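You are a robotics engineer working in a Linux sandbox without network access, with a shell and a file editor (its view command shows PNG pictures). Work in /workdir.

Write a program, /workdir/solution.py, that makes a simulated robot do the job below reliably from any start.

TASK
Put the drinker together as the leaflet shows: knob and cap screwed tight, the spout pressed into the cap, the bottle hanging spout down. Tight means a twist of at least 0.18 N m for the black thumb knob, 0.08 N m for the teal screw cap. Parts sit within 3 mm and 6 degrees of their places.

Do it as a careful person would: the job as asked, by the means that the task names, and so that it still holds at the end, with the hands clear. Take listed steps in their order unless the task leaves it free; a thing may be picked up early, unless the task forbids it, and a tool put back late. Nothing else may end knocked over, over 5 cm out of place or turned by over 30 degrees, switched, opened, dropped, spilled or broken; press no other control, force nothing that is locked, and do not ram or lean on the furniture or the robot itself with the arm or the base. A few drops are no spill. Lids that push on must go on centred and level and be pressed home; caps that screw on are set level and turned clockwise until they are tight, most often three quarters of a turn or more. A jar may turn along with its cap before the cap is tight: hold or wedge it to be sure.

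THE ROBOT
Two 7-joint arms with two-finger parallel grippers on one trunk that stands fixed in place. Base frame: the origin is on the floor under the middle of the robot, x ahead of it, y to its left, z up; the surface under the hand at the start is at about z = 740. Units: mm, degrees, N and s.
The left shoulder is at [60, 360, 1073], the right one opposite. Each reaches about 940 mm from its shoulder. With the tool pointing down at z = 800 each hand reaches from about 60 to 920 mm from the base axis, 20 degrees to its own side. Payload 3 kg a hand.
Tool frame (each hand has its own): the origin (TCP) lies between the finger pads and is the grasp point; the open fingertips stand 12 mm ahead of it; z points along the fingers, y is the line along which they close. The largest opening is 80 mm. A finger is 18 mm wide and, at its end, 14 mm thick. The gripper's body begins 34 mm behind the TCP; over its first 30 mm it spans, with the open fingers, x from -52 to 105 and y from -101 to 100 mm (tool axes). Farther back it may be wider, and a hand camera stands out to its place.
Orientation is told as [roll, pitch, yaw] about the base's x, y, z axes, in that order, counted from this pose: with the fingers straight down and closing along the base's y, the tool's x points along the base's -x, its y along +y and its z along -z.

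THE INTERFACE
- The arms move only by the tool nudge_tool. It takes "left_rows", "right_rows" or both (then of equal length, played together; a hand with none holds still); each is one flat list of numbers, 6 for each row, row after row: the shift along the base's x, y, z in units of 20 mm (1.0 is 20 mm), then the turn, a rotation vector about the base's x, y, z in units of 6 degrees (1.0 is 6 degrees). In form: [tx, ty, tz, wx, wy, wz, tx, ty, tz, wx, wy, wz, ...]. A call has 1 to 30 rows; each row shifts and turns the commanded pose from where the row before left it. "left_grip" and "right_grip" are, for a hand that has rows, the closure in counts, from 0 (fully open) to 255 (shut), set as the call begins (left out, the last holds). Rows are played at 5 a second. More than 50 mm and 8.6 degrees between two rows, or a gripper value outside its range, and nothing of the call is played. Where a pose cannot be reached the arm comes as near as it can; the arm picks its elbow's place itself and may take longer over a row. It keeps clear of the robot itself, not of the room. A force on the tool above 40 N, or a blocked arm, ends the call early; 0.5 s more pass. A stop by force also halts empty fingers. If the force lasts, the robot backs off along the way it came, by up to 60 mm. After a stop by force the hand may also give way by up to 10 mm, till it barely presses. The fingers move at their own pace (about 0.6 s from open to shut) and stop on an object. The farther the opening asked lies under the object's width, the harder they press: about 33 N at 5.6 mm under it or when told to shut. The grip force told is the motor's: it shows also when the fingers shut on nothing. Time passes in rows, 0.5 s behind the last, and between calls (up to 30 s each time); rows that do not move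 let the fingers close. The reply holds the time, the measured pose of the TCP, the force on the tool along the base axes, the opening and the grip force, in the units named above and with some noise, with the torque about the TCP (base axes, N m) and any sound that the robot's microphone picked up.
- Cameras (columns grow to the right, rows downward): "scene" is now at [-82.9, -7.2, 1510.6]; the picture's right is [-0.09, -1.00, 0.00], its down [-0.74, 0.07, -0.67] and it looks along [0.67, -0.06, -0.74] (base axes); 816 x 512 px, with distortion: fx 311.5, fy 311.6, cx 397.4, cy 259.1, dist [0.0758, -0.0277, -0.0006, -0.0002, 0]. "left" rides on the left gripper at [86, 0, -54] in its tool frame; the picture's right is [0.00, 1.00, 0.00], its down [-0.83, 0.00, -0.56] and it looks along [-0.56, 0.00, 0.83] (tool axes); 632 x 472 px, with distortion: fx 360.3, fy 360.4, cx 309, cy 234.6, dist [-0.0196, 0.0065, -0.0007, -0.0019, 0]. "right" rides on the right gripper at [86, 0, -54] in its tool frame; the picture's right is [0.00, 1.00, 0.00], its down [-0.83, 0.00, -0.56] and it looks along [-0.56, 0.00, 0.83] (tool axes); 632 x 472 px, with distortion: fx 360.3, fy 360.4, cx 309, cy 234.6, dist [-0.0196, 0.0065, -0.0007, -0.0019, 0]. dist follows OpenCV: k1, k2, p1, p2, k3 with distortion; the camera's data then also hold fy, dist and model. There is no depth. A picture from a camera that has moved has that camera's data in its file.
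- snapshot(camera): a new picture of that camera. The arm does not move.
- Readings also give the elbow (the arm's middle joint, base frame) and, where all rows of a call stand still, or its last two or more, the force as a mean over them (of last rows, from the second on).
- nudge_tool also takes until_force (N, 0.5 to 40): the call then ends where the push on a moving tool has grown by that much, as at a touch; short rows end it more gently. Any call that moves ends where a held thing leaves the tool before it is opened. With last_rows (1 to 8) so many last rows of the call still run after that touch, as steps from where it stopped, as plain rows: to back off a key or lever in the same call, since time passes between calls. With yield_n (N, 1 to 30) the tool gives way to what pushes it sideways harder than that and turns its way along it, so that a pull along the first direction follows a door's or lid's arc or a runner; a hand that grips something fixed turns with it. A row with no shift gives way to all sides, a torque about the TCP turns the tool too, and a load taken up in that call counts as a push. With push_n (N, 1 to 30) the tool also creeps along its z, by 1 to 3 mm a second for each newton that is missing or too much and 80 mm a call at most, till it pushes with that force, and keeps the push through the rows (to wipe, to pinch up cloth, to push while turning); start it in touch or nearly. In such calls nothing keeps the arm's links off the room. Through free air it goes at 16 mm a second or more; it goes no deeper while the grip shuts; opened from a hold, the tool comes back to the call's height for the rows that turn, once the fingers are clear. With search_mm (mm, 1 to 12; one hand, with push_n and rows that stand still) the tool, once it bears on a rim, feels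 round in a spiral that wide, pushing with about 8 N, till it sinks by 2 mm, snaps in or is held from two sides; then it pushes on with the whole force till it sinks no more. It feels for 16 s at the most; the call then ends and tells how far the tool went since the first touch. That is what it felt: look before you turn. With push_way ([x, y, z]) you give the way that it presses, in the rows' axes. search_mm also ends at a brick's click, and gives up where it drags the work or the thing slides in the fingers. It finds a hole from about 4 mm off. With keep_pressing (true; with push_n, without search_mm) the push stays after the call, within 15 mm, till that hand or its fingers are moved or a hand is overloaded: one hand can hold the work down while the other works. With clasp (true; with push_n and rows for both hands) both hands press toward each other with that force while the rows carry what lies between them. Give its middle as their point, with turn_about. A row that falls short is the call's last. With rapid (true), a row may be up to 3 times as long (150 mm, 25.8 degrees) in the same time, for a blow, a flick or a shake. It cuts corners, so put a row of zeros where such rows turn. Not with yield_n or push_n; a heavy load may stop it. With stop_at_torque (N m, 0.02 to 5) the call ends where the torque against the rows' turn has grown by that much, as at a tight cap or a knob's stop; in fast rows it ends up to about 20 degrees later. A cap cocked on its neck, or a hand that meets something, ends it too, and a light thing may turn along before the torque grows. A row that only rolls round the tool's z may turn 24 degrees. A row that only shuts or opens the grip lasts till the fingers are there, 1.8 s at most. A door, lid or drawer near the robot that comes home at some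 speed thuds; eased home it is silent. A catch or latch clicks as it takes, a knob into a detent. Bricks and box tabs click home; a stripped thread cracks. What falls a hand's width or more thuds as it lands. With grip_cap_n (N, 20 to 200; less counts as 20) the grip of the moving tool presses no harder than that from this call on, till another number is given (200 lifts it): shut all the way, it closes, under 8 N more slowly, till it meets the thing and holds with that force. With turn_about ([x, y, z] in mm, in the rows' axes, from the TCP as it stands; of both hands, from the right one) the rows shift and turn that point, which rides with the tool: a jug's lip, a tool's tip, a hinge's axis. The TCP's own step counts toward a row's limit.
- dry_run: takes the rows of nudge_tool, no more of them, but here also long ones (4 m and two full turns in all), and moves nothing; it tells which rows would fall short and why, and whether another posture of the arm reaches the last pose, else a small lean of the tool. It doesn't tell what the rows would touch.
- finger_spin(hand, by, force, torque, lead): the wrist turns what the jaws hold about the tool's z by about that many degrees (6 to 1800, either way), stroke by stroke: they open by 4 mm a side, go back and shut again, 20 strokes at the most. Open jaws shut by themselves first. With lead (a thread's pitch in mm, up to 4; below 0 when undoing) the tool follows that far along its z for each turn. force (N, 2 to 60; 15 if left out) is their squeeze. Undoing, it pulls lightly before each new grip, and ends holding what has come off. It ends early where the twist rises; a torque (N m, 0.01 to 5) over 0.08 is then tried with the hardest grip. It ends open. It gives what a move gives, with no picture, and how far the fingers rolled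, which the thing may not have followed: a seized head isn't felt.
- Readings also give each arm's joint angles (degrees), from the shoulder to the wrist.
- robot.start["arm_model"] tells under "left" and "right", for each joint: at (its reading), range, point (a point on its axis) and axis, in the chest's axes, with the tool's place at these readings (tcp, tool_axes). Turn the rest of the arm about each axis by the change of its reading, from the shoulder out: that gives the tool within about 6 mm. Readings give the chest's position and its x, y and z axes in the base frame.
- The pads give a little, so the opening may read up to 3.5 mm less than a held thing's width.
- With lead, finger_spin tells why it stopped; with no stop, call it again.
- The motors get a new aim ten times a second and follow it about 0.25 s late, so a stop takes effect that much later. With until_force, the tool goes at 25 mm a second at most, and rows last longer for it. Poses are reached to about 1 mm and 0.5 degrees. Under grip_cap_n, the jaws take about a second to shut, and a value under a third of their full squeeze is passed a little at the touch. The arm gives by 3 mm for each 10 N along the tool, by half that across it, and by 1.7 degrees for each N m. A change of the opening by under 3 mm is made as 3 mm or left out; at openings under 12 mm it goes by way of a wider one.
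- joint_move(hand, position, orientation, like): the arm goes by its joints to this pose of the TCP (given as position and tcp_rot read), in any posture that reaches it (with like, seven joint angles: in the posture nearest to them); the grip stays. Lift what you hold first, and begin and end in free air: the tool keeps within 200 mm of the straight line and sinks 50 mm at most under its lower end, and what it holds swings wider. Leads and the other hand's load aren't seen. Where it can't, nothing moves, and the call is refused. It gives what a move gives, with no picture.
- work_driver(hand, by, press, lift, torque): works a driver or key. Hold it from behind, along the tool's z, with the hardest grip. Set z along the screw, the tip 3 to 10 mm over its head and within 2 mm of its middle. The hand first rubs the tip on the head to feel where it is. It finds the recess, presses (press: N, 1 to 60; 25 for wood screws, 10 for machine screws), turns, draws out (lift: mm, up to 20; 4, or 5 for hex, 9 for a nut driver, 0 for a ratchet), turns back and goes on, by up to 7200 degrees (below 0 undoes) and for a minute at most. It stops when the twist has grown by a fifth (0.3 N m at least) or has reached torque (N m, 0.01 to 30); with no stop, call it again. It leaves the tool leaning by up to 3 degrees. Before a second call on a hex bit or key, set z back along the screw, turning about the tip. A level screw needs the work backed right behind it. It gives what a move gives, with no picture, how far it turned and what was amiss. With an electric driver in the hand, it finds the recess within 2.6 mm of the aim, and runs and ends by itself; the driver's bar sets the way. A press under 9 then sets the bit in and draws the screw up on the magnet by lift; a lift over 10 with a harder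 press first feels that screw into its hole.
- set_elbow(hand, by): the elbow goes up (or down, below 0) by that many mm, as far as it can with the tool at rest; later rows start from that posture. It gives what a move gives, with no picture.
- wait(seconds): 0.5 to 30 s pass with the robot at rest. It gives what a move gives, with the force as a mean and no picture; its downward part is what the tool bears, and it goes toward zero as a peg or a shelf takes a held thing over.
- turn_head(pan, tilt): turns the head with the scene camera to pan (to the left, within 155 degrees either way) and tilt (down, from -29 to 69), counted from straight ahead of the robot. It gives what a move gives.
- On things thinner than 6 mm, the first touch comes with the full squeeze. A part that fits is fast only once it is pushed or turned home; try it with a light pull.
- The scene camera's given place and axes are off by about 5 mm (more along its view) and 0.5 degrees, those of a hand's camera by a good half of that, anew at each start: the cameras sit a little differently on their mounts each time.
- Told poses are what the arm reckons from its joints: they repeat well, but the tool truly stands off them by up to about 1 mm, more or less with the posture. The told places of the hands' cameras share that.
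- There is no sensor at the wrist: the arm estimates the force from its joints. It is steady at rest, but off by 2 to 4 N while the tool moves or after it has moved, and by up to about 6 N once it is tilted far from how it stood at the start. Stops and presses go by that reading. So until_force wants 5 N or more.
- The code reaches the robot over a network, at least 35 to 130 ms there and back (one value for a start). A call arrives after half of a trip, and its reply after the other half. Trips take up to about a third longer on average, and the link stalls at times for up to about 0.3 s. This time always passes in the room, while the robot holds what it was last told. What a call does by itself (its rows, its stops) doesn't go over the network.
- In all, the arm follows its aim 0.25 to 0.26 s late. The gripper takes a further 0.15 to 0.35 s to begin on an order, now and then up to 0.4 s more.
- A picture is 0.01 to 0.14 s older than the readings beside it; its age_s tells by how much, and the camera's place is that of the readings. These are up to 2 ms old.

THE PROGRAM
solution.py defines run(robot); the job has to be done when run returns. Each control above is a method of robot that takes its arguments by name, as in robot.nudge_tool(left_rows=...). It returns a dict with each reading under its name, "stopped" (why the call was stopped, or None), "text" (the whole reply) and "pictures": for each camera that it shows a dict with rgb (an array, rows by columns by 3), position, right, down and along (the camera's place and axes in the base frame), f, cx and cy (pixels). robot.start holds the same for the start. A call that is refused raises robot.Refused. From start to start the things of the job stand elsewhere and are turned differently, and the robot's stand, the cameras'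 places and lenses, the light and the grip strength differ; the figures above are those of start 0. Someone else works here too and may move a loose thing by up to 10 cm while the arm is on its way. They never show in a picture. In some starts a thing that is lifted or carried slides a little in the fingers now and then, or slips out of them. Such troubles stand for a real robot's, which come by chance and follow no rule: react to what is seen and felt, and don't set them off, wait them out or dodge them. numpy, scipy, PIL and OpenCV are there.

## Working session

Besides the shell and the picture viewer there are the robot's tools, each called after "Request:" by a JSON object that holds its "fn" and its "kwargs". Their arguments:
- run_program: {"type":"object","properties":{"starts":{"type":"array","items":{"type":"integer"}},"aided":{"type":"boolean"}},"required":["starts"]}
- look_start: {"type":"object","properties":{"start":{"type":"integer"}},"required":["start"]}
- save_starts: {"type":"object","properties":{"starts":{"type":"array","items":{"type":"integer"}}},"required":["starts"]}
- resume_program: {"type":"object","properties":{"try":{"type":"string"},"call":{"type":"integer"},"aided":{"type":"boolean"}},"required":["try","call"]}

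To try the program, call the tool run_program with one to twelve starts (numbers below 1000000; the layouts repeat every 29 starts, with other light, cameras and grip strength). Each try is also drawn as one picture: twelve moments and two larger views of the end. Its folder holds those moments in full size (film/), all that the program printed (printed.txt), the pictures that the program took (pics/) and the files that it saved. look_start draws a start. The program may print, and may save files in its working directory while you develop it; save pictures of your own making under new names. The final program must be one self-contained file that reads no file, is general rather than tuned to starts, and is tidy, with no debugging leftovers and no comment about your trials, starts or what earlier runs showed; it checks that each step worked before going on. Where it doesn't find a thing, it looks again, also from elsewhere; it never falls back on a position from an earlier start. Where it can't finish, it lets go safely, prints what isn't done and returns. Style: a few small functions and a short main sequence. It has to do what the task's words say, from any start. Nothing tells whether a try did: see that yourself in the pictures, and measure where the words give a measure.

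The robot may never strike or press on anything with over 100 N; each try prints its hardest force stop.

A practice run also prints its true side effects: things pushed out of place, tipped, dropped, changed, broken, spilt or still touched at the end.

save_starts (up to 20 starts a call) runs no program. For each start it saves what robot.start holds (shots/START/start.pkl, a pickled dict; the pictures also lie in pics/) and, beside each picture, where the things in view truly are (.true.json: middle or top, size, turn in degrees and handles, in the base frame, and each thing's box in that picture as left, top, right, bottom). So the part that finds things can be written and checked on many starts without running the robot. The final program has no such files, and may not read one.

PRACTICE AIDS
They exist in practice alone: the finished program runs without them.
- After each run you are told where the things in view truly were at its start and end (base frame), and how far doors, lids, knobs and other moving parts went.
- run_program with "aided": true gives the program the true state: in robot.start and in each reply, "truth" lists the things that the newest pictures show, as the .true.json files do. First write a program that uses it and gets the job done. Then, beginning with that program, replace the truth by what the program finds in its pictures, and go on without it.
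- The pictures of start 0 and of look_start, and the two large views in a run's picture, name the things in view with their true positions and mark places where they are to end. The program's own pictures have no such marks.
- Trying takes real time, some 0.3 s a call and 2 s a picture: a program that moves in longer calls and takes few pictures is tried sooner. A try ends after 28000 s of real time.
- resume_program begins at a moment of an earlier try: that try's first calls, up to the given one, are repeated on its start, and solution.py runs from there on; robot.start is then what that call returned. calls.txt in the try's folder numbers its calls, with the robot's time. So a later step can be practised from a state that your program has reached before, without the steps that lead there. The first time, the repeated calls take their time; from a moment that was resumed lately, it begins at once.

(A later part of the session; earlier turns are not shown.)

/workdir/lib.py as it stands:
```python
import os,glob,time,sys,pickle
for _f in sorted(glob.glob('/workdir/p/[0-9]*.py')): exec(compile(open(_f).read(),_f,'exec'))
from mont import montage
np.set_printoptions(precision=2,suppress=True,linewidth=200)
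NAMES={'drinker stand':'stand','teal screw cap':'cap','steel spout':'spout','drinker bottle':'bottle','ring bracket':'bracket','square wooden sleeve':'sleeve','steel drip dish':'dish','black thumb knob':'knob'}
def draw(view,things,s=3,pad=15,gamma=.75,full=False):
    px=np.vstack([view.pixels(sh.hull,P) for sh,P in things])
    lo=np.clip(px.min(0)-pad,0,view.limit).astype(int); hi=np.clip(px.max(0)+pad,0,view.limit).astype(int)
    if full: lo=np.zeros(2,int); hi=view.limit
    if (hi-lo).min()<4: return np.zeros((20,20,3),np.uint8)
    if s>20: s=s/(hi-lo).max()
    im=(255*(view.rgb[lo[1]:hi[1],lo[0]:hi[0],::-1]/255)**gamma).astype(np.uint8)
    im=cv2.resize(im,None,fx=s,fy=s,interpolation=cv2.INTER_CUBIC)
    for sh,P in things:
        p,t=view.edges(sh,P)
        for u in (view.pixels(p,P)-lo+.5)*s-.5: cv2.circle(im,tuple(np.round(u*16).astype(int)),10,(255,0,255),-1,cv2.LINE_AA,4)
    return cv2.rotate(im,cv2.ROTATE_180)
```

```bash
cd /workdir && cat p/1_geo.py p/2_kit.py p/3_chain.py
```

```text
"""Puts the drinker together: dish, sleeve, bracket, knob, cap, spout, and the bottle hung spout down.

The parts are found by their colours and measured by fitting their edges in the hand cameras' pictures.
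Grasps are chosen against a model of everything on the table. Units: mm, degrees, N and N m.
"""
from collections import namedtuple
from functools import cached_property, lru_cache, partial

import cv2
import numpy as np
from scipy.spatial.transform import Rotation


class Trouble(Exception):
    """A step did not work as planned."""


class Refusal(Trouble):
    """The robot would not do what it was told."""


# ---------------------------------------------------------------- poses (4 x 4)

def shift(x=0.0, y=0.0, z=0.0):
    pose = np.eye(4)
    pose[:3, 3] = x, y, z
    return pose


def turn(x=0.0, y=0.0, z=0.0):
    """A turn by the rotation vector (x, y, z)."""
    pose = np.eye(4)
    pose[:3, :3] = cv2.Rodrigues(np.radians([x, y, z], dtype=float))[0]
    return pose


def twists(sixes):
    """Poses from rows of a shift and a rotation vector."""
    poses = np.tile(SAME, (len(sixes), 1, 1))
    poses[:, :3, :3], poses[:, :3, 3] = Rotation.from_rotvec(sixes[:, 3:], degrees=True).as_matrix(), sixes[:, :3]
    return poses


def frame(origin, axes):
    pose = shift(*origin)
    pose[:3, :3] = Rotation.from_matrix(np.transpose(axes)).as_matrix()
    return pose


def carry(pose, points):
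    return points @ pose[..., :3, :3].swapaxes(-1, -2) + pose[..., None, :3, 3]


def rotvec(pose):
    return Rotation.from_matrix(pose[..., :3, :3]).as_rotvec(degrees=True)


def roll_pitch_yaw(pose):
    yaw = np.degrees(np.arctan2(pose[1, 0], pose[0, 0]))
    rest = turn(z=-yaw) @ pose
    return [*np.degrees(np.arctan2([-rest[1, 2], -rest[2, 0]], [rest[1, 1], rest[0, 0]])).tolist(), float(yaw)]


def angle(a, b):
    return np.degrees(np.arccos(np.clip(np.sum(a * b, -1), -1, 1)))


def norm(v):
    return np.sqrt(np.einsum("...i,...i", v, v))


def unit(v):
    return v / norm(v)[..., None]


def yaws(step):
    return np.array([turn(z=yaw) for yaw in range(0, 360, step)])


inv = np.linalg.inv
UP = np.array([0.0, 0.0, 1.0])
SAME, DOWN = np.eye(4), turn(y=180)


# ---------------------------------------------------------------- shapes

class Box:
    def __init__(self, z0, z1, hx, hy, x=0.0, y=0.0):
        self.mid, self.half = np.array([x, y, (z0 + z1) / 2]), np.array([hx, hy, (z1 - z0) / 2])
        self.hull = self.mid + self.half * [[x, y, z] for z in (-1, 1) for y in (-1, 1) for x in (-1, 1)]

    def distance(self, p):
        q = np.abs(p - self.mid) - self.half
        return norm(np.maximum(q, 0)) + np.minimum(np.maximum(np.maximum(q[..., 0], q[..., 1]), q[..., 2]), 0)

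    def edges(self, step):
        """Yields the points and the tangents of each edge."""
        for k, tangent in enumerate(np.eye(3)):
            n = max(2, int(2 * self.half[k] / step))
            for corner in self.hull[self.hull[:, k] < self.mid[k]]:
                along = 2 * self.half[k] * (np.arange(n) + 0.5) / n
                yield corner + along[:, None] * tangent, np.tile(tangent, (n, 1))

    def outline(self, step, eye):
        return []


class Round:
    """A cylinder along z."""

    def __init__(self, z0, z1, radius, x=0.0, y=0.0):
        self.z0, self.z1, self.radius, self.foot = z0, z1, radius, np.array([x, y, 0.0])
        self.hull = np.vstack([self.at(z, np.arange(16) * np.pi / 8) for z in (z0, z1)])

    def at(self, z, a):
        return self.foot + np.stack(np.broadcast_arrays(self.radius * np.cos(a), self.radius * np.sin(a), z), -1)

    def distance(self, p):
        side = norm(p[..., :2] - self.foot[:2]) - self.radius
        end = np.maximum(self.z0 - p[..., 2], p[..., 2] - self.z1)
        return np.sqrt(np.maximum(side, 0) ** 2 + np.maximum(end, 0) ** 2) + np.minimum(np.maximum(side, end), 0)

    def edges(self, step):
        a = np.linspace(0, 2 * np.pi, max(8, int(2 * np.pi * self.radius / step)), endpoint=False)
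        for z in (self.z0, self.z1):
            yield self.at(z, a), np.stack([-np.sin(a), np.cos(a), 0 * a], -1)

    def outline(self, step, eye):
        """Yields the two lines along which an eye sees the mantle end."""
        n = max(2, int((self.z1 - self.z0) / step))
        z = self.z0 + (self.z1 - self.z0) * (np.arange(n) + 0.5) / n
        x, y, _ = eye - self.foot
        for side in (-1, 1) if np.hypot(x, y) > self.radius else ():
            yield self.at(z, np.arctan2(y, x) + side * np.arccos(self.radius / np.hypot(x, y))), np.tile(UP, (n, 1))


class Shape:
    """Solids, given by their paint, less holes. Edges are sampled `step` mm apart."""

    def __init__(self, step, holes=(), **paints):
        self.step, self.holes, self.paints = step, list(holes), paints
        self.solids = sum(paints.values(), [])
        self.hull = np.vstack([solid.hull for solid in self.solids])
        self.mid = (self.hull.min(0) + self.hull.max(0)) / 2
        self.size = norm(self.hull - self.mid).max()
        self.probes = np.vstack([self.hull] + [points for solid in self.solids
                                               for points, _ in solid.edges(3 * step + 2)])

    def distance(self, p, solids=None):
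        d = np.min([solid.distance(p) for solid in solids or self.solids], 0)
        return np.max([d] + [-hole.distance(p) for hole in self.holes], 0)

    def middle(self, pose):
        return carry(pose, self.mid[None])[..., 0, :]

    @cached_property
    def creases(self):
        edges = [edge for piece in self.solids + self.holes for edge in piece.edges(self.step)]
        points, tangents = (np.vstack(column) for column in zip(*edges))
        u = np.where(np.abs(tangents[:, 2:]) > 0.5, [1.0, 0, 0], UP)
        a = (np.arange(16)[:, None, None] + 0.5) * np.pi / 8
        solid = (self.distance(points + 0.3 * (np.cos(a) * u + np.sin(a) * np.cross(tangents, u))) < 0).sum(0)
        return points[solid % 8 != 0], tangents[solid % 8 != 0]

    @cached_property
    def skin(self):
        """Points all over the surface, and the number of each one's paint."""
        step = 0.7 * self.step
        ranges = [np.arange(low + step / 2, high, step) for low, high in zip(self.hull.min(0), self.hull.max(0))]
        grid = np.stack(np.meshgrid(*ranges), -1).reshape(-1, 3)
        points = grid[np.abs(self.distance(grid) + 0.4 * step) < 0.6 * step]
        return points, np.argmin([self.distance(points, solids) for solids in self.paints.values()], 0)

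    def hides(self, points, eye):
        """Which points lie behind the shape, as seen from the eye."""
        way = norm(eye - points)
        ray = (eye - points) / way[:, None]
        middle = np.sum((self.mid - points) * ray, 1)
        t, end = np.maximum(middle - self.size, 0.4), np.minimum(middle + self.size, way - 35)
        hit = np.zeros(len(points), bool)
        todo = np.flatnonzero(norm(points + middle[:, None] * ray - self.mid) < self.size)
        for n in range(40):
            todo = todo[~hit[todo] & (t[todo] < end[todo])]
            if not len(todo):
                break
            d = self.distance(points[todo] + t[todo, None] * ray[todo])
            hit[todo] = d < -0.08
            t[todo] += np.maximum(d, 0.4 + 0.1 * n)
        return hit

    def seen_edges(self, eye):
        lines = [line for solid in self.solids for line in solid.outline(self.step, eye)]
        points, tangents = (np.vstack(column) for column in zip(self.creases, *lines))
        seen = ~self.hides(points, eye)
        return points[seen], tangents[seen]

    def gap(self, poses, other, place, far=30.0):
        """The distance, up to `far`, from this shape at each of its poses to another shape."""
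        local, gap = inv(place) @ poses, np.full(len(poses), far)
        near = self.distance(other.middle(inv(local))) < other.size + far
        if near.any():
            gap[near] = np.minimum(other.distance(carry(local[near], self.probes)).min(1),
                                   self.distance(carry(inv(local[near]), other.probes)).min(1))
        return np.minimum(gap, far)


# ---------------------------------------------------------------- the kit (a part's origin is the middle of its foot)

TABLE_HEIGHT, BOARD_THICKNESS, BOARD_SIZE = 740, 17, np.array([300, 780])
POST_X, RING_X = 38, -16
BASE_TOP, SLEEVE_TOP, BRACKET_TOP, THREAD_START, STUD_TOP = 14, 70, 102, 107.3, 114
SHOULDER, CAP_ON_NECK, CAP_STARTED, CAP_TIGHT, SPOUT_PRESSED = 80, 93, 91, 86.4, 102.3
STUD_PITCH, NECK_PITCH = 1, 3

FLOOR = Shape(100, green=[Box(-BOARD_THICKNESS, 0, *BOARD_SIZE / 2)], pine=[Box(-200, -BOARD_THICKNESS, 900, 900)])
FIXTURES = Shape(2, pine=[Box(0, 10, 6, 24, x=68.3), Box(0, 10, 6, 24, x=-68.3), Box(0, 10, 24, 6, y=58.3),
                          Box(0, 10, 24, 6, y=-58.3), Round(0, 15, 6, 49.5, 150), Round(0, 20, 6, 37, 260),
                          Box(0, 22, 4, 22, -37.5, 260), Round(0, 8, 12, 0, -245)])
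LEAFLET = Shape(5, white=[Box(0, 300, 40, 220, x=40)])
LEAFLET_LEAN = 27
STAND = Shape(2.5, [Round(13.2, 15.8, 20.6, RING_X)],
              steel=[Box(0.9, 12.5, 61.3, 51.3), Round(12.5, 15.8, 23.5, RING_X), Box(12.5, 97.9, 7, 7, POST_X),
                     Round(97.9, 112.8, 3, POST_X)])
BOARD = Shape(6, green=[Box(-BOARD_THICKNESS, -0.8, *BOARD_SIZE / 2 - 0.3)])
BOTTLE = [Round(0.5, 78, 20.8), Round(78, 85.3, 15.2), Round(85.3, 99.7, 11)]


def cap(z):
    return [Round(z, z + 14.9, 15), Round(z + 14.9, z + 23.7, 9.9)]


def spout(z):
    return dict(red=[Round(z, z + 7.8, 5.6), Round(z + 7.8, z + 17.8, 8.35)], steel=[Round(z + 17.8, z + 41.2, 2.9)])


Grasp = namedtuple("Grasp", "pose width cost")
Part = namedtuple("Part", "shape twins rests grasps")


def grasps(width, spots, cost=0, best=0, ways=(SAME,), ahead=3):
    """Pinches at the spots (x, z), from every side round the closing axis; `best` degrees from above is best."""
    return [Grasp(shift(x, 0, z) @ way @ turn(y=tilt) @ DOWN @ shift(z=-ahead), width,
                  cost + 2 * n + 0.1 * abs(abs(tilt) - best))
            for n, (x, z) in enumerate(spots) for way in ways for tilt in range(-165, 181, 15)]


def rests(*tilts):
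    """Ways to lie, the usual one first: turned about y by each tilt, and in every direction unless upright."""
    return [yaw @ turn(y=tilt) for tilt in tilts for yaw in (yaws(15) if tilt % 180 else [SAME])]


def capped(z):
    """The bottle with its cap at this height."""
    return Part(Shape(1.5, [Round(z + 14, z + 24, 6.6)], blue=BOTTLE, teal=cap(z)), ROUND, rests(0, 90),
                grasps(30, [(0, z + 11)]) + grasps(42, [(0, 30), (0, 60)], 3, best=180))


ROUND, SQUARE = yaws(15), yaws(90)
PARTS = {
    "bracket": Part(Shape(2, [Box(0, 32, 7.4, 7.4), Round(22, 32, 16.4, -54)],
                          wood=[Box(0, 22, 12, 12), Box(22, 32, 24, 13, -10), Round(22, 32, 25.9, -54)]),
                    np.array([SAME]),
                    [yaw @ lie for yaw in yaws(15) for lie in (
                        turn(y=-18), SAME, turn(y=-30), turn(y=-15) @ turn(x=20), turn(y=-15) @ turn(x=-20), DOWN,
                        turn(y=12) @ turn(x=90), turn(y=12) @ turn(x=-90))],
                    grasps(28, [(0, 28), (-8, 28), (-17, 28)], ways=shift(y=1.2) @ yaws(180))
                    + grasps(24, [(0, 9)], 8, ways=yaws(180))
                    + grasps(52, [(-54, 28)], 8, ways=[turn(z=yaw) for yaw in (0, 30, 150, 180, 210, 330)])
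                    + grasps(10, [(-54, 27)], 15, ways=[turn(z=yaw) @ shift(y=20) @ turn(x=-90) @ flip
                                                        for yaw in (0, 45, 90, 135, 180) for flip in yaws(180)])),
    "sleeve": Part(Shape(1.5, [Box(0, 56, 7.4, 7.4)], wood=[Box(0, 56, 12, 12)]),
                   np.vstack([SQUARE, shift(z=56) @ DOWN @ SQUARE]),
                   [turn(z=yaw) for yaw in range(0, 90, 10)] + rests(90)[:12],
                   grasps(24, [(0, 47), (0, 52)])),
    "bottle": Part(Shape(2, [Round(85, 100, 9.4)], blue=BOTTLE), ROUND, rests(0, 90),
                   grasps(42, [(0, 68), (0, 50)], 3) + grasps(22, [(0, 94)])),
    "dish": Part(Shape(1.5, [Round(1.5, 14, 18.1)], steel=[Round(0, 1.2, 16), Round(1.2, 14, 19.2)]), ROUND,
                 rests(0, 180), grasps(39, [(0, 13)]) + grasps(39, [(0, 2)], 3, best=180)),
    "knob": Part(Shape(1, [Round(0, 17, 3.5)], black=[Round(0, 4, 10), Round(4, 16.8, 13.1)]), ROUND, rests(0, 90, 180),
                 grasps(26, [(0, 12), (0, 15)]) + grasps(26, [(0, 5)], 3, best=180)),
    "cap": Part(Shape(1, [Round(0, 13, 11.5), Round(14, 24, 6.6)], teal=cap(0)), ROUND, rests(0, 90, 180),
                grasps(30, [(0, 12), (0, 15)]) + grasps(30, [(0, 4)], 3, best=180)),
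    "spout": Part(Shape(0.8, **spout(0)), ROUND, rests(90, 0),
                  grasps(6, [(0, 28.5)], best=90, ahead=6.5) + grasps(16.5, [(0, 13)], 10, best=90, ahead=6.5)),
    "capped bottle": capped(CAP_STARTED),
    "shut bottle": capped(CAP_TIGHT),
    "whole bottle": Part(Shape(1.5, blue=BOTTLE, teal=cap(CAP_TIGHT), **spout(SPOUT_PRESSED)), ROUND, rests(90, 0),
                         grasps(42, [(0, 30), (0, 15), (0, 60)], best=180)),
}
SHAPES = dict(floor=FLOOR, fixtures=FIXTURES, stand=STAND, leaflet=LEAFLET,
              **{name: part.shape for name, part in PARTS.items()})


# ---------------------------------------------------------------- the hands (tool frame)

CAMERA = frame([86, 0, -54], [[0, 1, 0], [-0.8268, 0, -0.5625], [-0.5625, 0, 0.8268]])
PAD_EDGES = np.array([[[-8.5, 1.5, -5.4], [-8.6, 7.0, -5.5]], [[8.55, 9.4, -3.8], [8.4, 9.4, 9.2]],
                      [[7.5, 2.0, 10.7], [7.5, 8.5, 10.85]], [[-7.3, 8.0, -5.55], [6.2, 8.0, -5.55]]])
PAD_MIDDLE = np.array([1.0, 4.5, 0.0])


@lru_cache(maxsize=None)
def fingers(opening):
    return Shape(1.5, white=[Box(z0, z1, hx, (y1 - y0) / 2, y=side * (opening + y0 + y1) / 2) for side in (1, -1)
                             for z0, z1, hx, y0, y1 in ((-6, 11.5, 9, 0, 14.5), (-20, -6, 10, 8, 22),
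                                                        (-34, -20, 11, 12, 27))])


HAND = Shape(3, white=[Box(-60, -34, 22, 102), Box(-110, -60, 31, 102), Box(-82, -46, 14, 16, -40),
                       Box(-88, -47, 20, 16, 92), Box(-102, -68, 30, 14, 55), Round(-160, -110, 80),
                       Round(-250, -160, 55)])


# ---------------------------------------------------------------- the arms' kinematics

EASY_POSTURE = np.array([10.0, 0, 0, 120, 0, 60, -45])
LEAST_WRIST_BEND = 8


class Chain:
    """Forward and inverse kinematics of one arm, for many poses at once."""

    def __init__(self, model, chest):
        self.zero, self.range = np.array(model["at"]), np.array(model["range"])
        self.range[5, 0] = LEAST_WRIST_BEND
        self.points = carry(chest, np.array(model["point"]))
        self.axes = unit(np.array(model["axis"]) @ chest[:3, :3].T)
        self.tool = chest @ frame(model["tcp"], model["tool_axes"])

    def forward(self, joints):
        """The tool's poses, and a point and the direction of each joint's axis."""
        pose, points, axes = np.tile(SAME, (len(joints), 1, 1)), [], []
        for point, axis, by in zip(self.points, self.axes, (joints - self.zero).T):
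            points.append(carry(pose, point[None])[:, 0])
            axes.append(pose[:, :3, :3] @ axis)
            step = np.tile(SAME, (len(joints), 1, 1))
            step[:, :3, :3] = Rotation.from_rotvec(by[:, None] * axis, degrees=True).as_matrix()
            step[:, :3, 3] = point - step[:, :3, :3] @ point
            pose = pose @ step
        return pose @ self.tool, np.stack(points, 1), np.stack(axes, 1)

    def solve(self, poses):
        """Joint angles, and how many degrees they keep from their limits (-1: out of reach)."""
        seeds = np.tile(EASY_POSTURE, (2, len(poses), 1))
        seeds[..., 6] += [[-70], [70]]
        joints, room = self.approach(np.vstack([poses, poses]), np.vstack(seeds))
        best = np.arange(len(poses)) + len(poses) * np.argmax(room.reshape(2, -1), 0)
        return joints[best], room[best]

    def approach(self, poses, joints, rounds=50):
        """As solve, but starting from the given joint angles."""
        low, high = self.range.T
        for n in range(rounds):
            now, points, axes = self.forward(joints)
            swing = rotvec(poses[:, :3, :3] @ now[:, :3, :3].swapaxes(1, 2))
            miss = np.hstack([(poses - now)[:, :3, 3] / 300, np.radians(swing)])
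            jac = np.concatenate([np.cross(axes, now[:, None, :3, 3] - points) / 300, axes], 2)
            wish = np.maximum(low + 30 - joints, 0) - np.maximum(joints - high + 30, 0)
            wish[:, 2] -= 0.3 * joints[:, 2]
            wish *= 0.5 * (n < rounds - 12)
            rest = np.degrees(miss) - np.einsum("nji,nj->ni", jac, wish)
            step = wish + np.einsum("nij,nj->ni", jac @ inv(jac.swapaxes(1, 2) @ jac + 2e-3 * np.eye(6)), rest)
            joints = np.clip(joints + step / np.maximum(1, np.abs(step).max(1) / 20)[:, None], low, high)
        return joints, np.where(norm(miss) < 0.003, np.minimum(joints - low, high - joints).min(1), -1)
```

```bash
cd /workdir && cat p/4_see.py; cat devtail.py b.sh tb.sh tr.sh
```

```text
# ---------------------------------------------------------------- pictures

# log(red / green) and log(blue / green), counted from the board's: mean, change with brightness, spread.
MATERIALS = {
    "green": ((-0.01, 0.00), (0.07, 0.09), (0.03, 0.03)),
    "pine": ((0.44, -0.27), (-0.09, 0.17), (0.04, 0.04)),
    "wood": ((0.59, -0.53), (-0.11, 0.25), (0.06, 0.10)),
    "grey": ((0.27, 0.07), (-0.01, 0.00), (0.05, 0.06)),
    "blue": ((0.07, 0.20), (0.08, 0.06), (0.05, 0.04)),
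    "teal": ((-0.90, 0.08), (0.10, 0.07), (0.28, 0.06)),
    "red": ((0.95, -0.19), (-0.20, 0.02), (0.16, 0.08)),
}


def sample(image, pixels):
    return cv2.remap(image, pixels.astype(np.float32), None, cv2.INTER_LINEAR, borderMode=cv2.BORDER_REPLICATE)


class View:
    """A picture with the pose of its camera, that camera's colour of the board, and what stands in the way."""

    def __init__(self, picture, pose, green=None, screens=()):
        self.pose, self.green, self.screens = pose, green, list(screens)
        self.focal = np.array([picture["f"], picture.get("fy", picture["f"])])
        self.centre = np.array([picture["cx"], picture["cy"]])
        self.dist = np.array(picture.get("dist", np.zeros(5)), float)
        self.rgb = np.asarray(picture["rgb"], np.float32)
        self.light = cv2.GaussianBlur(((self.rgb + 8) / 100) ** 2, (0, 0), 0.7)
        self.log = np.log(cv2.GaussianBlur(self.rgb, (0, 0), 1.0) + 6)
        self.limit = np.array(self.rgb.shape[1::-1]) - 1

    @property
    def eye(self):
        return self.pose[:3, 3]

    def project(self, pose, points):
        """Pixels of the points of a thing, given its pose in the camera's frame."""
        p = carry(pose, points)
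        x, y = np.moveaxis(np.clip(p[..., :2] / np.maximum(p[..., 2:], 1), -1.6, 1.6), -1, 0)
        k1, k2, p1, p2, k3 = self.dist
        r = x * x + y * y
        gain = 1 + np.minimum(r, 2.5) * (k1 + np.minimum(r, 2.5) * (k2 + r * k3))
        bent = [x * gain + 2 * p1 * x * y + p2 * (r + 2 * x * x), y * gain + p1 * (r + 2 * y * y) + 2 * p2 * x * y]
        return np.stack(bent, -1) * self.focal + self.centre

    def pixels(self, points, pose=SAME):
        return self.project(inv(self.pose) @ pose, points)

    def points(self, pixels, height):
        """Where the pixels' rays meet a level plane."""
        flat = ((np.asarray(pixels, float) - self.centre) / self.focal).reshape(-1, 1, 2)
        flat = cv2.undistortPoints(flat, np.eye(3), self.dist)[:, 0]
        rays = np.c_[flat, np.ones(len(flat))] @ self.pose[:3, :3].T
        return self.eye + rays * (height - self.eye[2]) / np.minimum(rays[:, 2:], -0.05)

    def inside(self, pixels):
        return ((pixels > 3) & (pixels < self.limit - 3)).all(-1)

    @cached_property
    def paints(self):
        """For each paint, how likely each pixel shows it."""
        log = self.log - np.float32(self.green)
        bright = log[..., 1]
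        tint, noise = log[..., ::2] - bright[..., None], 1.2 * np.exp(-self.log[..., ::2])
        odds = {}
        for name, (mean, slope, spread) in MATERIALS.items():
            spread = np.hypot(np.float32(spread), noise)
            miss = norm((tint - np.float32(mean) - np.float32(slope) * np.maximum(bright, -1.4)[..., None]) / spread)
            odds[name] = (1 + miss ** 2 / 6) ** -4 / (spread[..., 0] * spread[..., 1])
        total = sum(odds.values()) + 0.02
        paints = {name: share / total for name, share in odds.items()}
        return dict(paints, black=paints["grey"] * np.clip(-0.2 - 2 * bright, 0, 1),
                    steel=paints["grey"] * np.clip(3.4 + 2 * bright, 0, 1))

    def covered(self):
        """A mask of the pixels that show the screens."""
        mask = np.zeros(self.rgb.shape[:2], np.uint8)
        for shape, pose in self.screens:
            for solid in shape.solids:
                if carry(inv(self.pose) @ pose, solid.hull)[:, 2].min() > 15:
                    cv2.fillConvexPoly(mask, cv2.convexHull(np.int32(self.pixels(solid.hull, pose).round())), 1)
        return cv2.dilate(mask, np.ones((5, 5))) > 0

    def evidence(self, shape):
        """One layer for each paint of the shape: 1 where a pixel has it, -1 where not, 0 behind the screens."""
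        return np.dstack([2 * self.paints[name] - 1 for name in shape.paints]) * ~self.covered()[..., None]

    def stamp(self, shape, pose, scale):
        """The shape's paints as layers of a small picture, and the place of its corner."""
        points, paint = shape.skin
        order = np.argsort(-carry(inv(self.pose) @ pose, points)[:, 2])
        pixels = np.int32((self.pixels(points[order], pose) + 0.5) * scale + 1000) - 1000
        corner = pixels.min(0)
        labels = np.full((pixels.max(0) - corner + 1)[::-1], -1)
        labels[pixels[:, 1] - corner[1], pixels[:, 0] - corner[0]] = paint[order]
        return np.float32(labels[..., None] == np.arange(len(shape.paints))), corner

    def edges(self, shape, pose):
        """The edge points of a shape that this camera can see, with their tangents."""
        points, tangents = shape.seen_edges(carry(inv(pose), self.eye[None])[0])
        seen = self.inside(self.pixels(points, pose))
        for screen, place in self.screens:
            seen &= ~screen.hides(carry(inv(place) @ pose, points), carry(inv(place), self.eye[None])[0])
        return points[seen], tangents[seen]

    def match(self, pose, points, tangents, reach):
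        """For each edge point: its normal in the picture, the way along it to the best step, and how clear that is."""
        at = self.project(pose, points)
        along = self.project(pose, points + 0.2 * tangents) - at
        along /= norm(along)[:, None] + 1e-9
        normal = along[:, ::-1] * [1, -1]
        offsets = np.arange(-reach - 1, reach + 1.1, 0.5)
        line = at[:, None] + offsets[:, None] * normal[:, None]
        profile = sum(sample(self.light, line + k * along[:, None]) for k in (-1.5, 0, 1.5)) / 3
        slope = norm(profile[:, 2:] - profile[:, :-2])
        before, here, after = slope[:, :-2], slope[:, 1:-1], slope[:, 2:]
        where = offsets[2:-2] + 0.25 * (before - after) / np.minimum(before - 2 * here + after, -1e-6)
        step = 10 * norm(profile[:, 3:-1] ** 0.25 - profile[:, 1:-3] ** 0.25)
        clear = step ** 2 / (step ** 2 + 0.35 ** 2) * ((here >= before) & (here > after))
        best = np.arange(len(at)), np.argmax(clear * step ** 0.3 * np.exp(-(where / reach) ** 2), 1)
        return normal, np.clip(where[best], -reach, reach), clear[best]


# ---------------------------------------------------------------- fitting shapes to pictures

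Fit = namedtuple("Fit", "score pose")
SURE_POINTS, REACHES = 60, (7, 5, 4, 3, 2, 2)
AT_REST, UPRIGHT = [3, 3, 0.7, 3, 3, 10], [3, 3, 0.4, 0.1, 0.1, 10]


def best_of(fits):
    return max(fits, key=lambda fit: fit.score)


def adjust(sights, spread, reaches):
    """Fits numbers, of the given spread about zero, so that edges fall on steps in the pictures.

    A sight is a view, edge points with their tangents, and a function that gives for rows of the numbers the poses
    of the points in the camera's frame. Returns the numbers and the share of the edges that found a step.
    """
    spread = np.asarray(spread, float)
    x = np.zeros(len(spread))
    for reach in reaches:
        matrix, vector, found, total = np.diag(spread ** -2), -x / spread ** 2, 0, 1e-9
        for view, (points, tangents), posed in sights:
            if len(points) > 2:
                poses = posed(x + 0.01 * np.eye(len(x) + 1, len(x)))
                normal, off, clear = view.match(poses[-1], points, tangents, reach)
                length = np.sin(np.radians(angle(unit(points - inv(poses[-1])[:3, 3]), unit(tangents))))
                moved = view.project(poses, points)
                jac = np.sum((moved[:-1] - moved[-1]) * normal, 2) / 0.01
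                weight = length * clear / (1 + (off / (0.35 * reach)) ** 2) * min(1, SURE_POINTS / length.sum())
                matrix, vector = matrix + (jac * weight) @ jac.T, vector + (jac * weight) @ off
                found, total = found + length @ (clear * np.exp(-(off / 1.2) ** 2)), total + length.sum()
        x = x + np.linalg.solve(matrix, vector)
    return x, found / total


def refine(shape, pose, views, spread, axes=SAME, reaches=REACHES):
    """The pose whose edges fit the views best; spread is its freedom along and about the axes."""
    pivot = frame(shape.middle(pose), axes[:3, :3].T)

    def posed(x, view=None):
        return (inv(view.pose) @ pivot if view else pivot) @ twists(x) @ inv(pivot) @ pose

    x, share = adjust([(view, view.edges(shape, pose), partial(posed, view=view)) for view in views], spread, reaches)
    return Fit(share, posed(x[None])[0])


class Colours:
    """Compares the colours in a view with a shape's, at a scale that suits the shape near a given point."""

    def __init__(self, view, shape, point):
        self.view, self.shape = view, shape
        self.scale = min(1.0, norm(point - view.eye) / view.focal[0] / (1.1 * shape.step))
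        layers = cv2.resize(view.evidence(shape), None, fx=self.scale, fy=self.scale, interpolation=cv2.INTER_AREA)
        self.layers = np.pad(np.atleast_3d(layers), ((1, 1), (1, 1), (0, 0)))

    def cut(self, pose, margin):
        """The shape's stamp, and the evidence under it and a margin round it."""
        stamp, corner = self.view.stamp(self.shape, pose, self.scale)
        rows, columns = (np.clip(np.arange(-margin, size + margin) + first + 1, 0, limit - 1)
                         for size, first, limit in zip(stamp.shape, corner[::-1], self.layers.shape))
        return stamp, self.layers[rows][:, columns]

    def slide(self, pose):
        """The best sum of evidence within the shape's own size, and the way there in pixels."""
        margin = int(0.8 * self.shape.size / self.shape.step)
        stamp, window = self.cut(pose, margin)
        _, total, _, at = cv2.minMaxLoc(cv2.matchTemplate(np.ascontiguousarray(window), stamp, cv2.TM_CCORR))
        return total, np.subtract(at, margin) / self.scale

    def fill(self, pose):
        """1 if the shape at this pose has its colours all over and none of them around it, 0 if it has them nowhere."""
        stamp, window = self.cut(pose, 4)
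        stamp = np.pad(stamp, ((4, 4), (4, 4), (0, 0)))
        inner, outer = (cv2.dilate(stamp.max(2), np.ones((n, n))) for n in (3, 9))
        spill = np.mean(np.maximum(window[outer > inner].max(1), 0))
        return (0.5 + 0.5 * np.sum(window * stamp) / stamp.sum()) * (1 - 0.8 * spill)


def settle(shape, pose, stand):
    """Lets a shape down onto the table, the board or the stand's base."""
    x, y, z = np.abs(carry(inv(stand) @ pose, shape.probes) + [0, 0, 1000]).T
    ground = np.select([(x < 60) & (y < 50), (x < BOARD_SIZE[0] / 2 - 2) & (y < BOARD_SIZE[1] / 2 - 2)],
                       [BASE_TOP, 0], -BOARD_THICKNESS)
    return shift(z=(ground + 1000 - z).max()) @ pose


def patches(view, shape, stand, count):
    """Pixels in the middle of the patches on the table that have the shape's main paint."""
    width = int(0.8 * shape.size * view.focal[0] / (view.eye[2] - stand[2, 3])) | 1
    paint = np.maximum(view.evidence(shape)[..., 0], 0)
    blobs = cv2.blur(paint, (width, width)) - cv2.blur(paint, (4 * width, 4 * width))
    for _ in range(4 * count):
        _, strength, _, pixel = cv2.minMaxLoc(blobs)
        if strength < 0.06 or not count:
            return
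        cv2.circle(blobs, pixel, 2 * width, 0, -1)
        x, y, _ = carry(inv(stand), view.points([pixel], stand[2, 3]))[0]
        if -180 < x < 300 and abs(y) < 480:
            count -= 1
            yield np.array(pixel, float)


def guesses(view, shape, lies, pixel, stand, count):
    """The resting poses near a pixel that agree best with the colours there."""
    point = view.points([pixel], stand[2, 3] + shape.mid[2])[0]
    colours, found = Colours(view, shape, point), []
    for lie in lies:
        pose = settle(shape, shift(*point - shape.middle(lie)) @ lie, stand)
        total, way = colours.slide(pose)
        target = view.pixels(shape.middle(pose)[None]) + way
        for _ in range(2):
            middle = shape.middle(pose)
            pose = settle(shape, shift(*view.points(target, middle[2])[0] - middle) @ pose, stand)
        found.append(Fit(total, pose))
    ranked = sorted(found, key=lambda fit: -fit.score)
    usual = [fit for fit in ranked[count:] if fit.pose[2, 2] > 0.9 * lies[0][2, 2] > 0.5]
    return [fit.pose for fit in ranked[:count] + usual[:2] if fit.score > 0]


def judge(shape, poses, views, spread, axes=SAME, reaches=REACHES):
    """Refines each pose; returns the one whose edges and colours agree best with the views."""
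    best = Fit(0.0, None)
    for pose in poses:
        share, pose = refine(shape, pose, views, spread, axes, reaches)
        if share > 0.8 * best.score:
            share, pose = refine(shape, pose, views, spread, axes, (3, 2, 2))
            fills = [Colours(view, shape, shape.middle(pose)).fill(pose) for view in views]
            best = best_of([best, Fit(share * max(fills), pose)])
    return best


def judge_resting(part, poses, views, stand):
    """The best of the poses of a part that lies on something. A level or usual way to lie counts for more."""
    best = Fit(0.0, None)
    for pose in poses:
        plumb = abs(pose[2, 2]) > 0.999 and len(part.twins) > 1
        score, pose = judge(part.shape, [pose], views, UPRIGHT if plumb else AT_REST)
        if pose is not None:
            afloat = abs(settle(part.shape, pose, stand)[2, 3] - pose[2, 3])
            usual = (pose @ part.twins)[:, 2, 2] - part.rests[0][2, 2]
            score *= (1 if np.abs(usual).min() < 0.3 else 0.8) * (0.75 + 0.25 * np.exp(-(afloat / 4) ** 2))
            best = best_of([best, Fit(score, pose)])
    return best


def find(part, views, stand):
    """Searches the views for a part that rests on the table."""
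    poses = [pose for view in views for pixel in patches(view, part.shape, stand, 4)
             for pose in guesses(view, part.shape, part.rests, pixel, stand, 4)]
    return judge_resting(part, poses, views, stand)


def in_hand(shape, tool, grasp, views):
    """The pose of a held shape: about where the grasp had it, unless it has clearly slid or swung."""
    pad, inside = tool @ shift(z=3), shift(z=-3) @ inv(grasp)
    slides = [SAME, shift(z=5), shift(z=-5), shift(z=11), shift(x=6), shift(x=-6)]
    slides += [turn(y=swing) for swing in (6, -6, 14, -14)]
    still = judge(shape, [pad @ inside], views, [0.15, 0.1, 0.15, 0.2, 0.4, 0.2], tool)
    slid = judge(shape, [pad @ slide @ inside for slide in slides], views, [2.5, 0.6, 2.5, 2, 5, 0.4], tool,
                 (16, 12, 9, *REACHES))
    return slid if slid.score > 1.25 * still.score else still


def pad_edges(opening, grown=0.0):
    """Points and tangents along the edges of the finger pads that a hand's camera sees."""
    mirror = np.array([[[1, 1, 1]], [[1, -1, 1]]])
    points = np.linspace(PAD_EDGES[:, 0], PAD_EDGES[:, 1], 8).reshape(-1, 3)
    tangents = np.tile(PAD_EDGES[:, 1] - PAD_EDGES[:, 0], (8, 1)) / 10
    points = points + grown * (points - PAD_MIDDLE) + [0, opening / 2, 0]
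    return np.vstack(points * mirror), np.vstack(tangents * mirror)


def find_pads(sightings):
    """How far a hand's camera sits off its told place, from views of the hand's own pads: (view, tool, opening)."""
    grid = np.stack(np.meshgrid(*[np.arange(-14, 15) * step for step in (0.7, 0.7, 1.1)]), -1).reshape(-1, 1, 3)
    contrast = 0
    for view, tool, opening in sightings:
        dark, bright = (carry(inv(view.pose) @ tool, pad_edges(opening, grown)[0]) + grid for grown in (-0.1, 0.1))
        dark, bright = (sample(view.log[..., 1], view.project(SAME, points)) for points in (dark, bright))
        contrast += np.tanh(bright - dark).sum(1)
    start = shift(*grid[np.argmax(contrast), 0])
    sights = [(view, pad_edges(opening), lambda x, seen=start @ inv(view.pose) @ tool: twists(x) @ seen)
              for view, tool, opening in sightings]
    x, share = adjust(sights, [2, 2, 2, 0.1, 0.1, 0.1], (4, 3, 2, 2))
    return Fit(share, inv(twists(x[None])[0] @ start))


def calibrate(sightings, views, stand):
    """The remaining error of a camera's mount, and the stand's pose, from views of the pads and of the stand."""
    def on_hand(seen):
        return lambda x: twists(x[:, :6]) @ seen

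    def on_table(view):
        return lambda x: twists(x[:, :6]) @ inv(view.pose) @ stand @ twists(x[:, 6:])

    sights = 4 * [(view, pad_edges(opening), on_hand(inv(view.pose) @ tool)) for view, tool, opening in sightings]
    sights += [(view, view.edges(shape, stand), on_table(view)) for view in views for shape in (STAND, BOARD)]
    x, _ = adjust(sights, [1, 1, 1, 0.2, 0.2, 0.2, 4, 4, 2, 0.01, 0.01, 1], (9, 7, 5, 4, 3, 3, 2, 2))
    mount, move = twists(x.reshape(2, 6))
    return inv(mount), stand @ move


def board_green(view, stand):
    """The board's colour in its better lit parts."""
    pixels = view.pixels(np.stack(np.meshgrid(range(-130, 131, 10), range(-370, 371, 10), 0), -1).reshape(-1, 3), stand)
    colours = sample(view.log, pixels[None])[0][view.inside(pixels)]
    colours = colours[colours[:, 1] > colours[:, 0] + 0.08]
    if len(colours) < 100:
        raise Trouble("the board is not in view")
    return np.median(colours[np.argsort(colours[:, 1])[len(colours) // 2:-len(colours) // 10]], 0)


def find_board(view):
    """Roughly, the pose of the board's top: where a rectangle of its size covers most green."""
    red, green, blue = np.moveaxis(view.log, -1, 0)
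    mask = np.float32((green > red + 0.06) & (green > blue + 0.06))
    grid = np.stack(np.meshgrid(np.arange(-500, 500, 4.0), np.arange(-800, 800, 4.0), 0), -1)[:, :, 0]
    fits = []
    for yaw in range(-25, 26):
        place = shift(600, 0, TABLE_HEIGHT + BOARD_THICKNESS / 2) @ turn(z=yaw)
        shares = cv2.blur(sample(mask, view.pixels(grid, place)), (BOARD_SIZE // 4).tolist())
        _, share, _, (column, row) = cv2.minMaxLoc(cv2.blur(shares, (7, 7)))
        fits.append(Fit(share, place @ shift(*grid[row, column, :2], BOARD_THICKNESS / 2)))
    return best_of(fits)


def find_stand(views, board):
    """The stand in the board's middle, with its post at either end."""
    poses = [board @ shift(x, y) @ way for x in (-14, 0, 14) for y in (-12, 0, 12) for way in yaws(180)]
    poses = [refine(STAND, pose, views, [9, 9, 1, 0.01, 0.01, 1], reaches=(10, 8, 6, 4, 3)) for pose in poses]
    return judge(STAND, [best_of(poses).pose], views, [3, 3, 1, 0.01, 0.01, 0.5])


def find_leaflet(views, stand):
    """The leaflet's face, from the line on which it meets the table behind the board, or None."""
    x, y = np.meshgrid(np.arange(155, 280, 2.0), np.arange(-450, 450, 2.0))
    grid = carry(stand, np.dstack([x, y, 0 * x - BOARD_THICKNESS]))
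    paper = [sample(view.paints["steel"], view.pixels(grid)) * view.inside(view.pixels(grid)) for view in views]
    paper = np.uint8(cv2.blur(np.max(paper, 0), (3, 3)) > 0.5)
    outlines, _ = cv2.findContours(paper, cv2.RETR_EXTERNAL, cv2.CHAIN_APPROX_NONE)
    areas = [cv2.contourArea(outline) for outline in outlines]
    large = [outline for outline, area in zip(outlines, areas) if area > 0.3 * max(areas)]
    if not large:
        return None
    corners = cv2.approxPolyDP(cv2.convexHull(np.vstack(large)), 1.5, True)[:, 0]
    corners = grid[corners[:, 1], corners[:, 0]]
    sides = [(a, b) for a, b in zip(corners, np.roll(corners, 1, 0)) if b[1] > a[1] + 60 or a[1] > b[1] + 60]
    back = corners[:, 0].max() - 10
    sides = [sorted(side, key=lambda end: end[1]) for side in sides if max(side[0][0], side[1][0]) < back]
    if not sides:
        return None
    a, b = max(sides, key=lambda side: norm(side[0] - side[1]))
    return shift(*(a + b) / 2) @ turn(z=np.degrees(np.arctan2(a[0] - b[0], b[1] - a[1]))) @ turn(y=LEAFLET_LEAN)


# ================= development only
import pickle as _pickle, time as _time, traceback as _tb
np.set_printoptions(precision=1, suppress=True, linewidth=200)
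_NAMES={'drinker stand':'stand','teal screw cap':'cap','steel spout':'spout','drinker bottle':'bottle','ring bracket':'bracket','square wooden sleeve':'sleeve','steel drip dish':'dish','black thumb knob':'knob','drinker leaflet':'leaflet'}
def _dec(r):
    r=dict(r)
    if r.get('pictures'): r['pictures']={c:dict(p,rgb=cv2.imdecode(p['rgb'],1)) for c,p in r['pictures'].items()}
    return r
class _Rec:
    def __init__(s, robot):
        s.r, s.Refused, s.log, s.truth, s.n = robot, robot.Refused, [], {}, 0
        s.old=_pickle.load(open(_RESUME[0]+'/log.pkl','rb'))[:_RESUME[1]+1] if _RESUME and type(robot).__name__!='Replay' else None
        s.start = _dec(s.old[0][2]) if s.old else dict(robot.start); s.note('start', {}, s.start); s.out=open('trace.txt','w')
    def note(s, name, k, reply):
        for t in reply.get('truth') or []: s.truth[_NAMES.get(t['name'], t['name'])] = t
        r = dict(reply)
        if r.get('pictures'): r['pictures'] = {c: dict(p, rgb=cv2.imencode('.png', p['rgb'])[1]) for c, p in r['pictures'].items()}
        s.log.append((name, k, r))
    def say(s,*a): print(*a,file=s.out,flush=True)
    def __getattr__(s, name):
        def call(**k):
            try:
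                if s.old and len(s.log)<len(s.old):
                    n,_,reply=s.old[len(s.log)]; assert n==name,(len(s.log),n,name)
                    if isinstance(reply,str): raise s.Refused(reply)
                    reply=_dec(reply)
                else: reply = getattr(s.r, name)(**k)
            except s.Refused as e:
                s.log.append((name,k,str(e))); s.say('   REFUSED',name,k,e); raise
            s.note(name, k, reply); s.n+=1
            h = k.get('hand') or ('left' if 'left_rows' in k else 'right' if 'right_rows' in k else None)
            if h:
                o={a:b for a,b in k.items() if not a.endswith('rows') and a not in('hand','position','orientation','like')}
                extra=[x for x in reply['text'].split('\n') if not x.startswith(('stops so far','left_','right_','chest','head','time_s','left joints','right joints'))]
                s.say(f"   #{len(s.log)-1} {reply['time_s']:.0f}s {name[:5]} {h[0]}", np.array(reply[h+'_position']), np.array(reply[h+'_tcp_rot']), 'F', np.array(reply[h+'_ft_force']), 'M', reply[h+'_moment'], 'op', reply[h+'_opening'], o or '', ' | '.join(extra)[:260].replace('the force on the tool changed by as much as was asked; the commanded pose now lies on the row\'s line, as far along as the tool got','touch'))
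            elif name not in('wait','snapshot') or 'heard' in reply.get('text',''): s.say(f'   #{len(s.log)-1}',name,k,reply.get('text','')[-80:])
            return reply
        return call
def _true(name):
    t=_R.truth.get('bottle' if 'bottle' in name else name); return t
def _cmp(name,pose):
    t=_true(name)
    if t is None or pose is None: return 'no truth' if t is None else 'None'
    mid=carry(pose,np.array([[0,0,57.]]))[0] if name=='stand' else carry(pose,np.array([[0,0,50.]]))[0] if 'bottle' in name else PARTS[name].shape.middle(pose)
    return f"err {mid-t['centre']} tilt {angle(pose[:3,2],UP):.0f}/{t['tilt']} at {np.array(t['centre'])}"
_judge=judge
_judge_resting=judge_resting; _QUIET=[0]
def judge_resting(part,poses,views,stand):
    t=_time.time(); _QUIET[0]+=1; f=_judge_resting(part,poses,views,stand); _QUIET[0]-=1; return _told(part.shape,poses,views,f,t)
_in_hand=in_hand
def in_hand(shape,tool,grasp,views):
    t=_time.time(); _QUIET[0]+=1; f=_in_hand(shape,tool,grasp,views); _QUIET[0]-=1; return _told(shape,[],views,f,t)
def judge(shape,poses,views,spread,*a,**k):
    t=_time.time(); f=_judge(shape,poses,views,spread,*a,**k)
    return f if _QUIET[0] else _told(shape,poses,views,f,t)
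def _told(shape,poses,views,f,t):
    name=[n for n,p in SHAPES.items() if p is shape][0]
    _R.say(f' @{len(_R.log)-1} judge {name} n{len(poses)} v{len(views)} score {f.score:.2f}',_cmp(name,f.pose),f'{_time.time()-t:.1f}s')
    if _SHOW is not None and f.pose is not None: _SHOW.append((len(_R.log)-1,name,f,shape,[(v,list(v.screens)) for v in views]))
    return f
_plan=plan
def plan(cell,name,*a,**k):
    t=_time.time(); w=_plan(cell,name,*a,**k)
    _R.say(f' plan {name}', w.arm and f'{w.arm.side} cost {w.cost:.1f} w{w.grasp.width} at {w.grasp.pose[:3,3]} dir {w.grasp.pose[:3,2]}',f'{_time.time()-t:.1f}s'); return w
_inspect=inspect
def inspect(arm,view):
    g=arm.grasp.pose; _inspect(arm,view); d=inv(arm.grasp.pose)@g
    _R.say(f' in hand {arm.load}: origin {inv(arm.grasp.pose)[:3,3]} change {(inv(arm.grasp.pose)-inv(g))[:3,3]} turn {rotvec(d)}')
def _tinit(s,m): Exception.__init__(s,m); _R.say('!! TROUBLE',m)
Trouble.__init__=_tinit
_SHOW=None
_run=run
def run(robot):
    global _R
    _R=_Rec(robot); t=_time.time(); c=_time.process_time()
    try: _run(_R)
    except Exception: _R.say(_tb.format_exc()); print(_tb.format_exc().strip().split('\n')[-1][:200])
    print(f'real {_time.time()-t:.0f}s cpu {_time.process_time()-c:.0f}s')
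    if type(robot).__name__!='Replay': _pickle.dump(_R.log,open('log.pkl','wb'))
#!/bin/bash
# b.sh [run call]: dev build
cd /workdir
R=None; [ -n "$1" ] && R="('/workdir/runs/$1',$2)"
(cat p/[1-6]*.py exp_run.py; echo "_RESUME=$R"; cat devtail.py) > solution.py; python3 -m py_compile solution.py
#!/bin/bash
for d in runs/$1_start*; do echo -n "${d#runs/}: "; awk '{ if (match($0,/^ *[#@][0-9]+/)) { n=substr($0,RSTART,RLENGTH); gsub(/[^0-9]/,"",n) } if (/TROUBLE/) printf "%s %s; ", n, substr($0,12,44) }' $d/trace.txt; echo; done
#!/bin/bash
# tr.sh run from to : compact trace between call numbers
awk -v a=$2 -v b=$3 '{ if (match($0,/^ *[#@][0-9]+/)) { n=substr($0,RSTART,RLENGTH); gsub(/[^0-9]/,"",n); n+=0 } if (n>=a && n<=b) print }' runs/$1/trace.txt | sed -E 's/ M \[[^]]*\]//; s/ +/ /g; s/stops so far.*N//; s/\[ /[/g; s/ [0-9]+s (joint|nudge|finge)/ \1/; s/ [0-9.]+s$//; s/stopped in row ([0-9]+) \((left|right) hand\)/row \1/' | cut -c1-${4:-210}
```

```bash
cd /workdir && ./tb.sh 025; cat replay.py; cat show.py
```

```text
025_start100: 398 the whole bottle does not sit well; 
025_start106: 191 the left arm has no clear way; 220 the left arm has no clear way; 249 the left arm has no clear way; 278 the left arm has no clear way; 307 the left arm has no clear way; 336 the left arm has no clear way; 
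025_start107: 189 the left arm has no clear way; 218 the left arm has no clear way; 247 the left arm has no clear way; 276 the left arm has no clear way; 305 the left arm has no clear way; 334 the left arm has no clear way; 
025_start108: 206 the knob does not sit well; 240 the knob does not sit well; 271 the knob does not sit well; 302 the knob does not sit well; 333 the knob does not sit well; 364 the knob does not sit well; 
025_start111: 257 the cap is no longer where it was; 
025_start112: 285 the fingers did not close on the cap as they; 335 the bottle was not found; 376 the bottle was not found; 417 the bottle was not found; 458 the bottle was not found; 499 the bottle was not found; 
025_start88: 199 joint_move was refused: it found no way ther; 
025_start89: 105 the dish does not sit well; 129 the fingers did not close on the dish as the; 154 the fingers did not close on the dish as the; 179 the fingers did not close on the dish as the; 204 the fingers did not close on the dish as the; 229 the fingers did not close on the dish as the; 
025_start91: 308 there is no way to take the spout; 
025_start92: 392 the spout slipped out of the fingers; 422 the spout slipped out of the fingers; 463 the spout does not snap in; 501 the spout slipped out of the fingers; 519 the spout is no longer where it was; 
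025_start93: 71 the dish does not go into its place; 291 joint_move was refused: it found no way ther; 328 joint_move was refused: it found no way ther; 361 the right arm has no clear way; 390 the right arm has no clear way; 423 joint_move was refused: it found no way ther; 455 the right arm has no clear way; 
025_start97: 120 the other hand cannot take the sleeve; 121 joint_move was refused: it found no way ther; 258 the knob is no longer where it was; 299 the knob slipped out of the fingers; 
"""replay.py RUN [solution]: runs a program on the recorded replies of a run (dev only)"""
import sys,os,pickle,cv2,numpy as np
class Done(BaseException): pass
class Replay:
    replay=True
    class Refused(Exception): pass
    def __init__(s,run):
        s.log=pickle.load(open(run+'/log.pkl','rb')); s.i=0; s.start=s.dec(s.log[0][2])
    def dec(s,r):
        r=dict(r)
        if r.get('pictures'): r['pictures']={c:dict(p,rgb=cv2.imdecode(p['rgb'],1)) for c,p in r['pictures'].items()}
        return r
    def __getattr__(s,name):
        def call(**k):
            s.i+=1
            if s.i>=len(s.log) or s.i>getattr(Replay,'stop',1e9): raise Done
            n,k0,r=s.log[s.i]
            if n!=name: print('DIVERGED at',s.i,n,name); raise Done
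            if isinstance(r,str): raise s.Refused(r)
            return s.dec(r)
        return call
class Keep(list):
    def __init__(s,first): s.first=first
    def append(s,x):
        if x[0]>=s.first: list.append(s,x)
def replay(run,sol=None,stop=1e9,first=1e9):
    run=os.path.abspath(run); g={'__name__':'sol'}; sol=os.path.abspath(sol) if sol else run+'/solution.py'
    exec(compile(open(sol).read(),sol,'exec'),g); g['_SHOW']=Keep(first); Replay.stop=stop
    cwd=os.getcwd(); os.makedirs('/tmp/rp%d'%os.getpid(),exist_ok=True); os.chdir('/tmp/rp%d'%os.getpid())
    try: g['run'](Replay(run))
    except Done: pass
    os.chdir(cwd); return g
"""show.py RUN first last [names]: overlays of the fits between two call numbers"""
from lib import *
from replay import replay
g=replay(sys.argv[1],None,int(sys.argv[3]),int(sys.argv[2])); ims=[];lab=[]
for n,name,f,shape,views in g['_SHOW']:
    if n>=int(sys.argv[2]) and (len(sys.argv)<5 or name in sys.argv[4].split(',')):
        for v,scr in views:
            v.screens=scr; ims.append(draw(v,[(shape,f.pose)],int(os.environ.get('SZ',220)))); lab.append(f'{n} {name[:7]} {f.score:.2f}')
montage(ims,'v/a.png',1400//int(os.environ.get('SZ',220)),labels=lab)
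```

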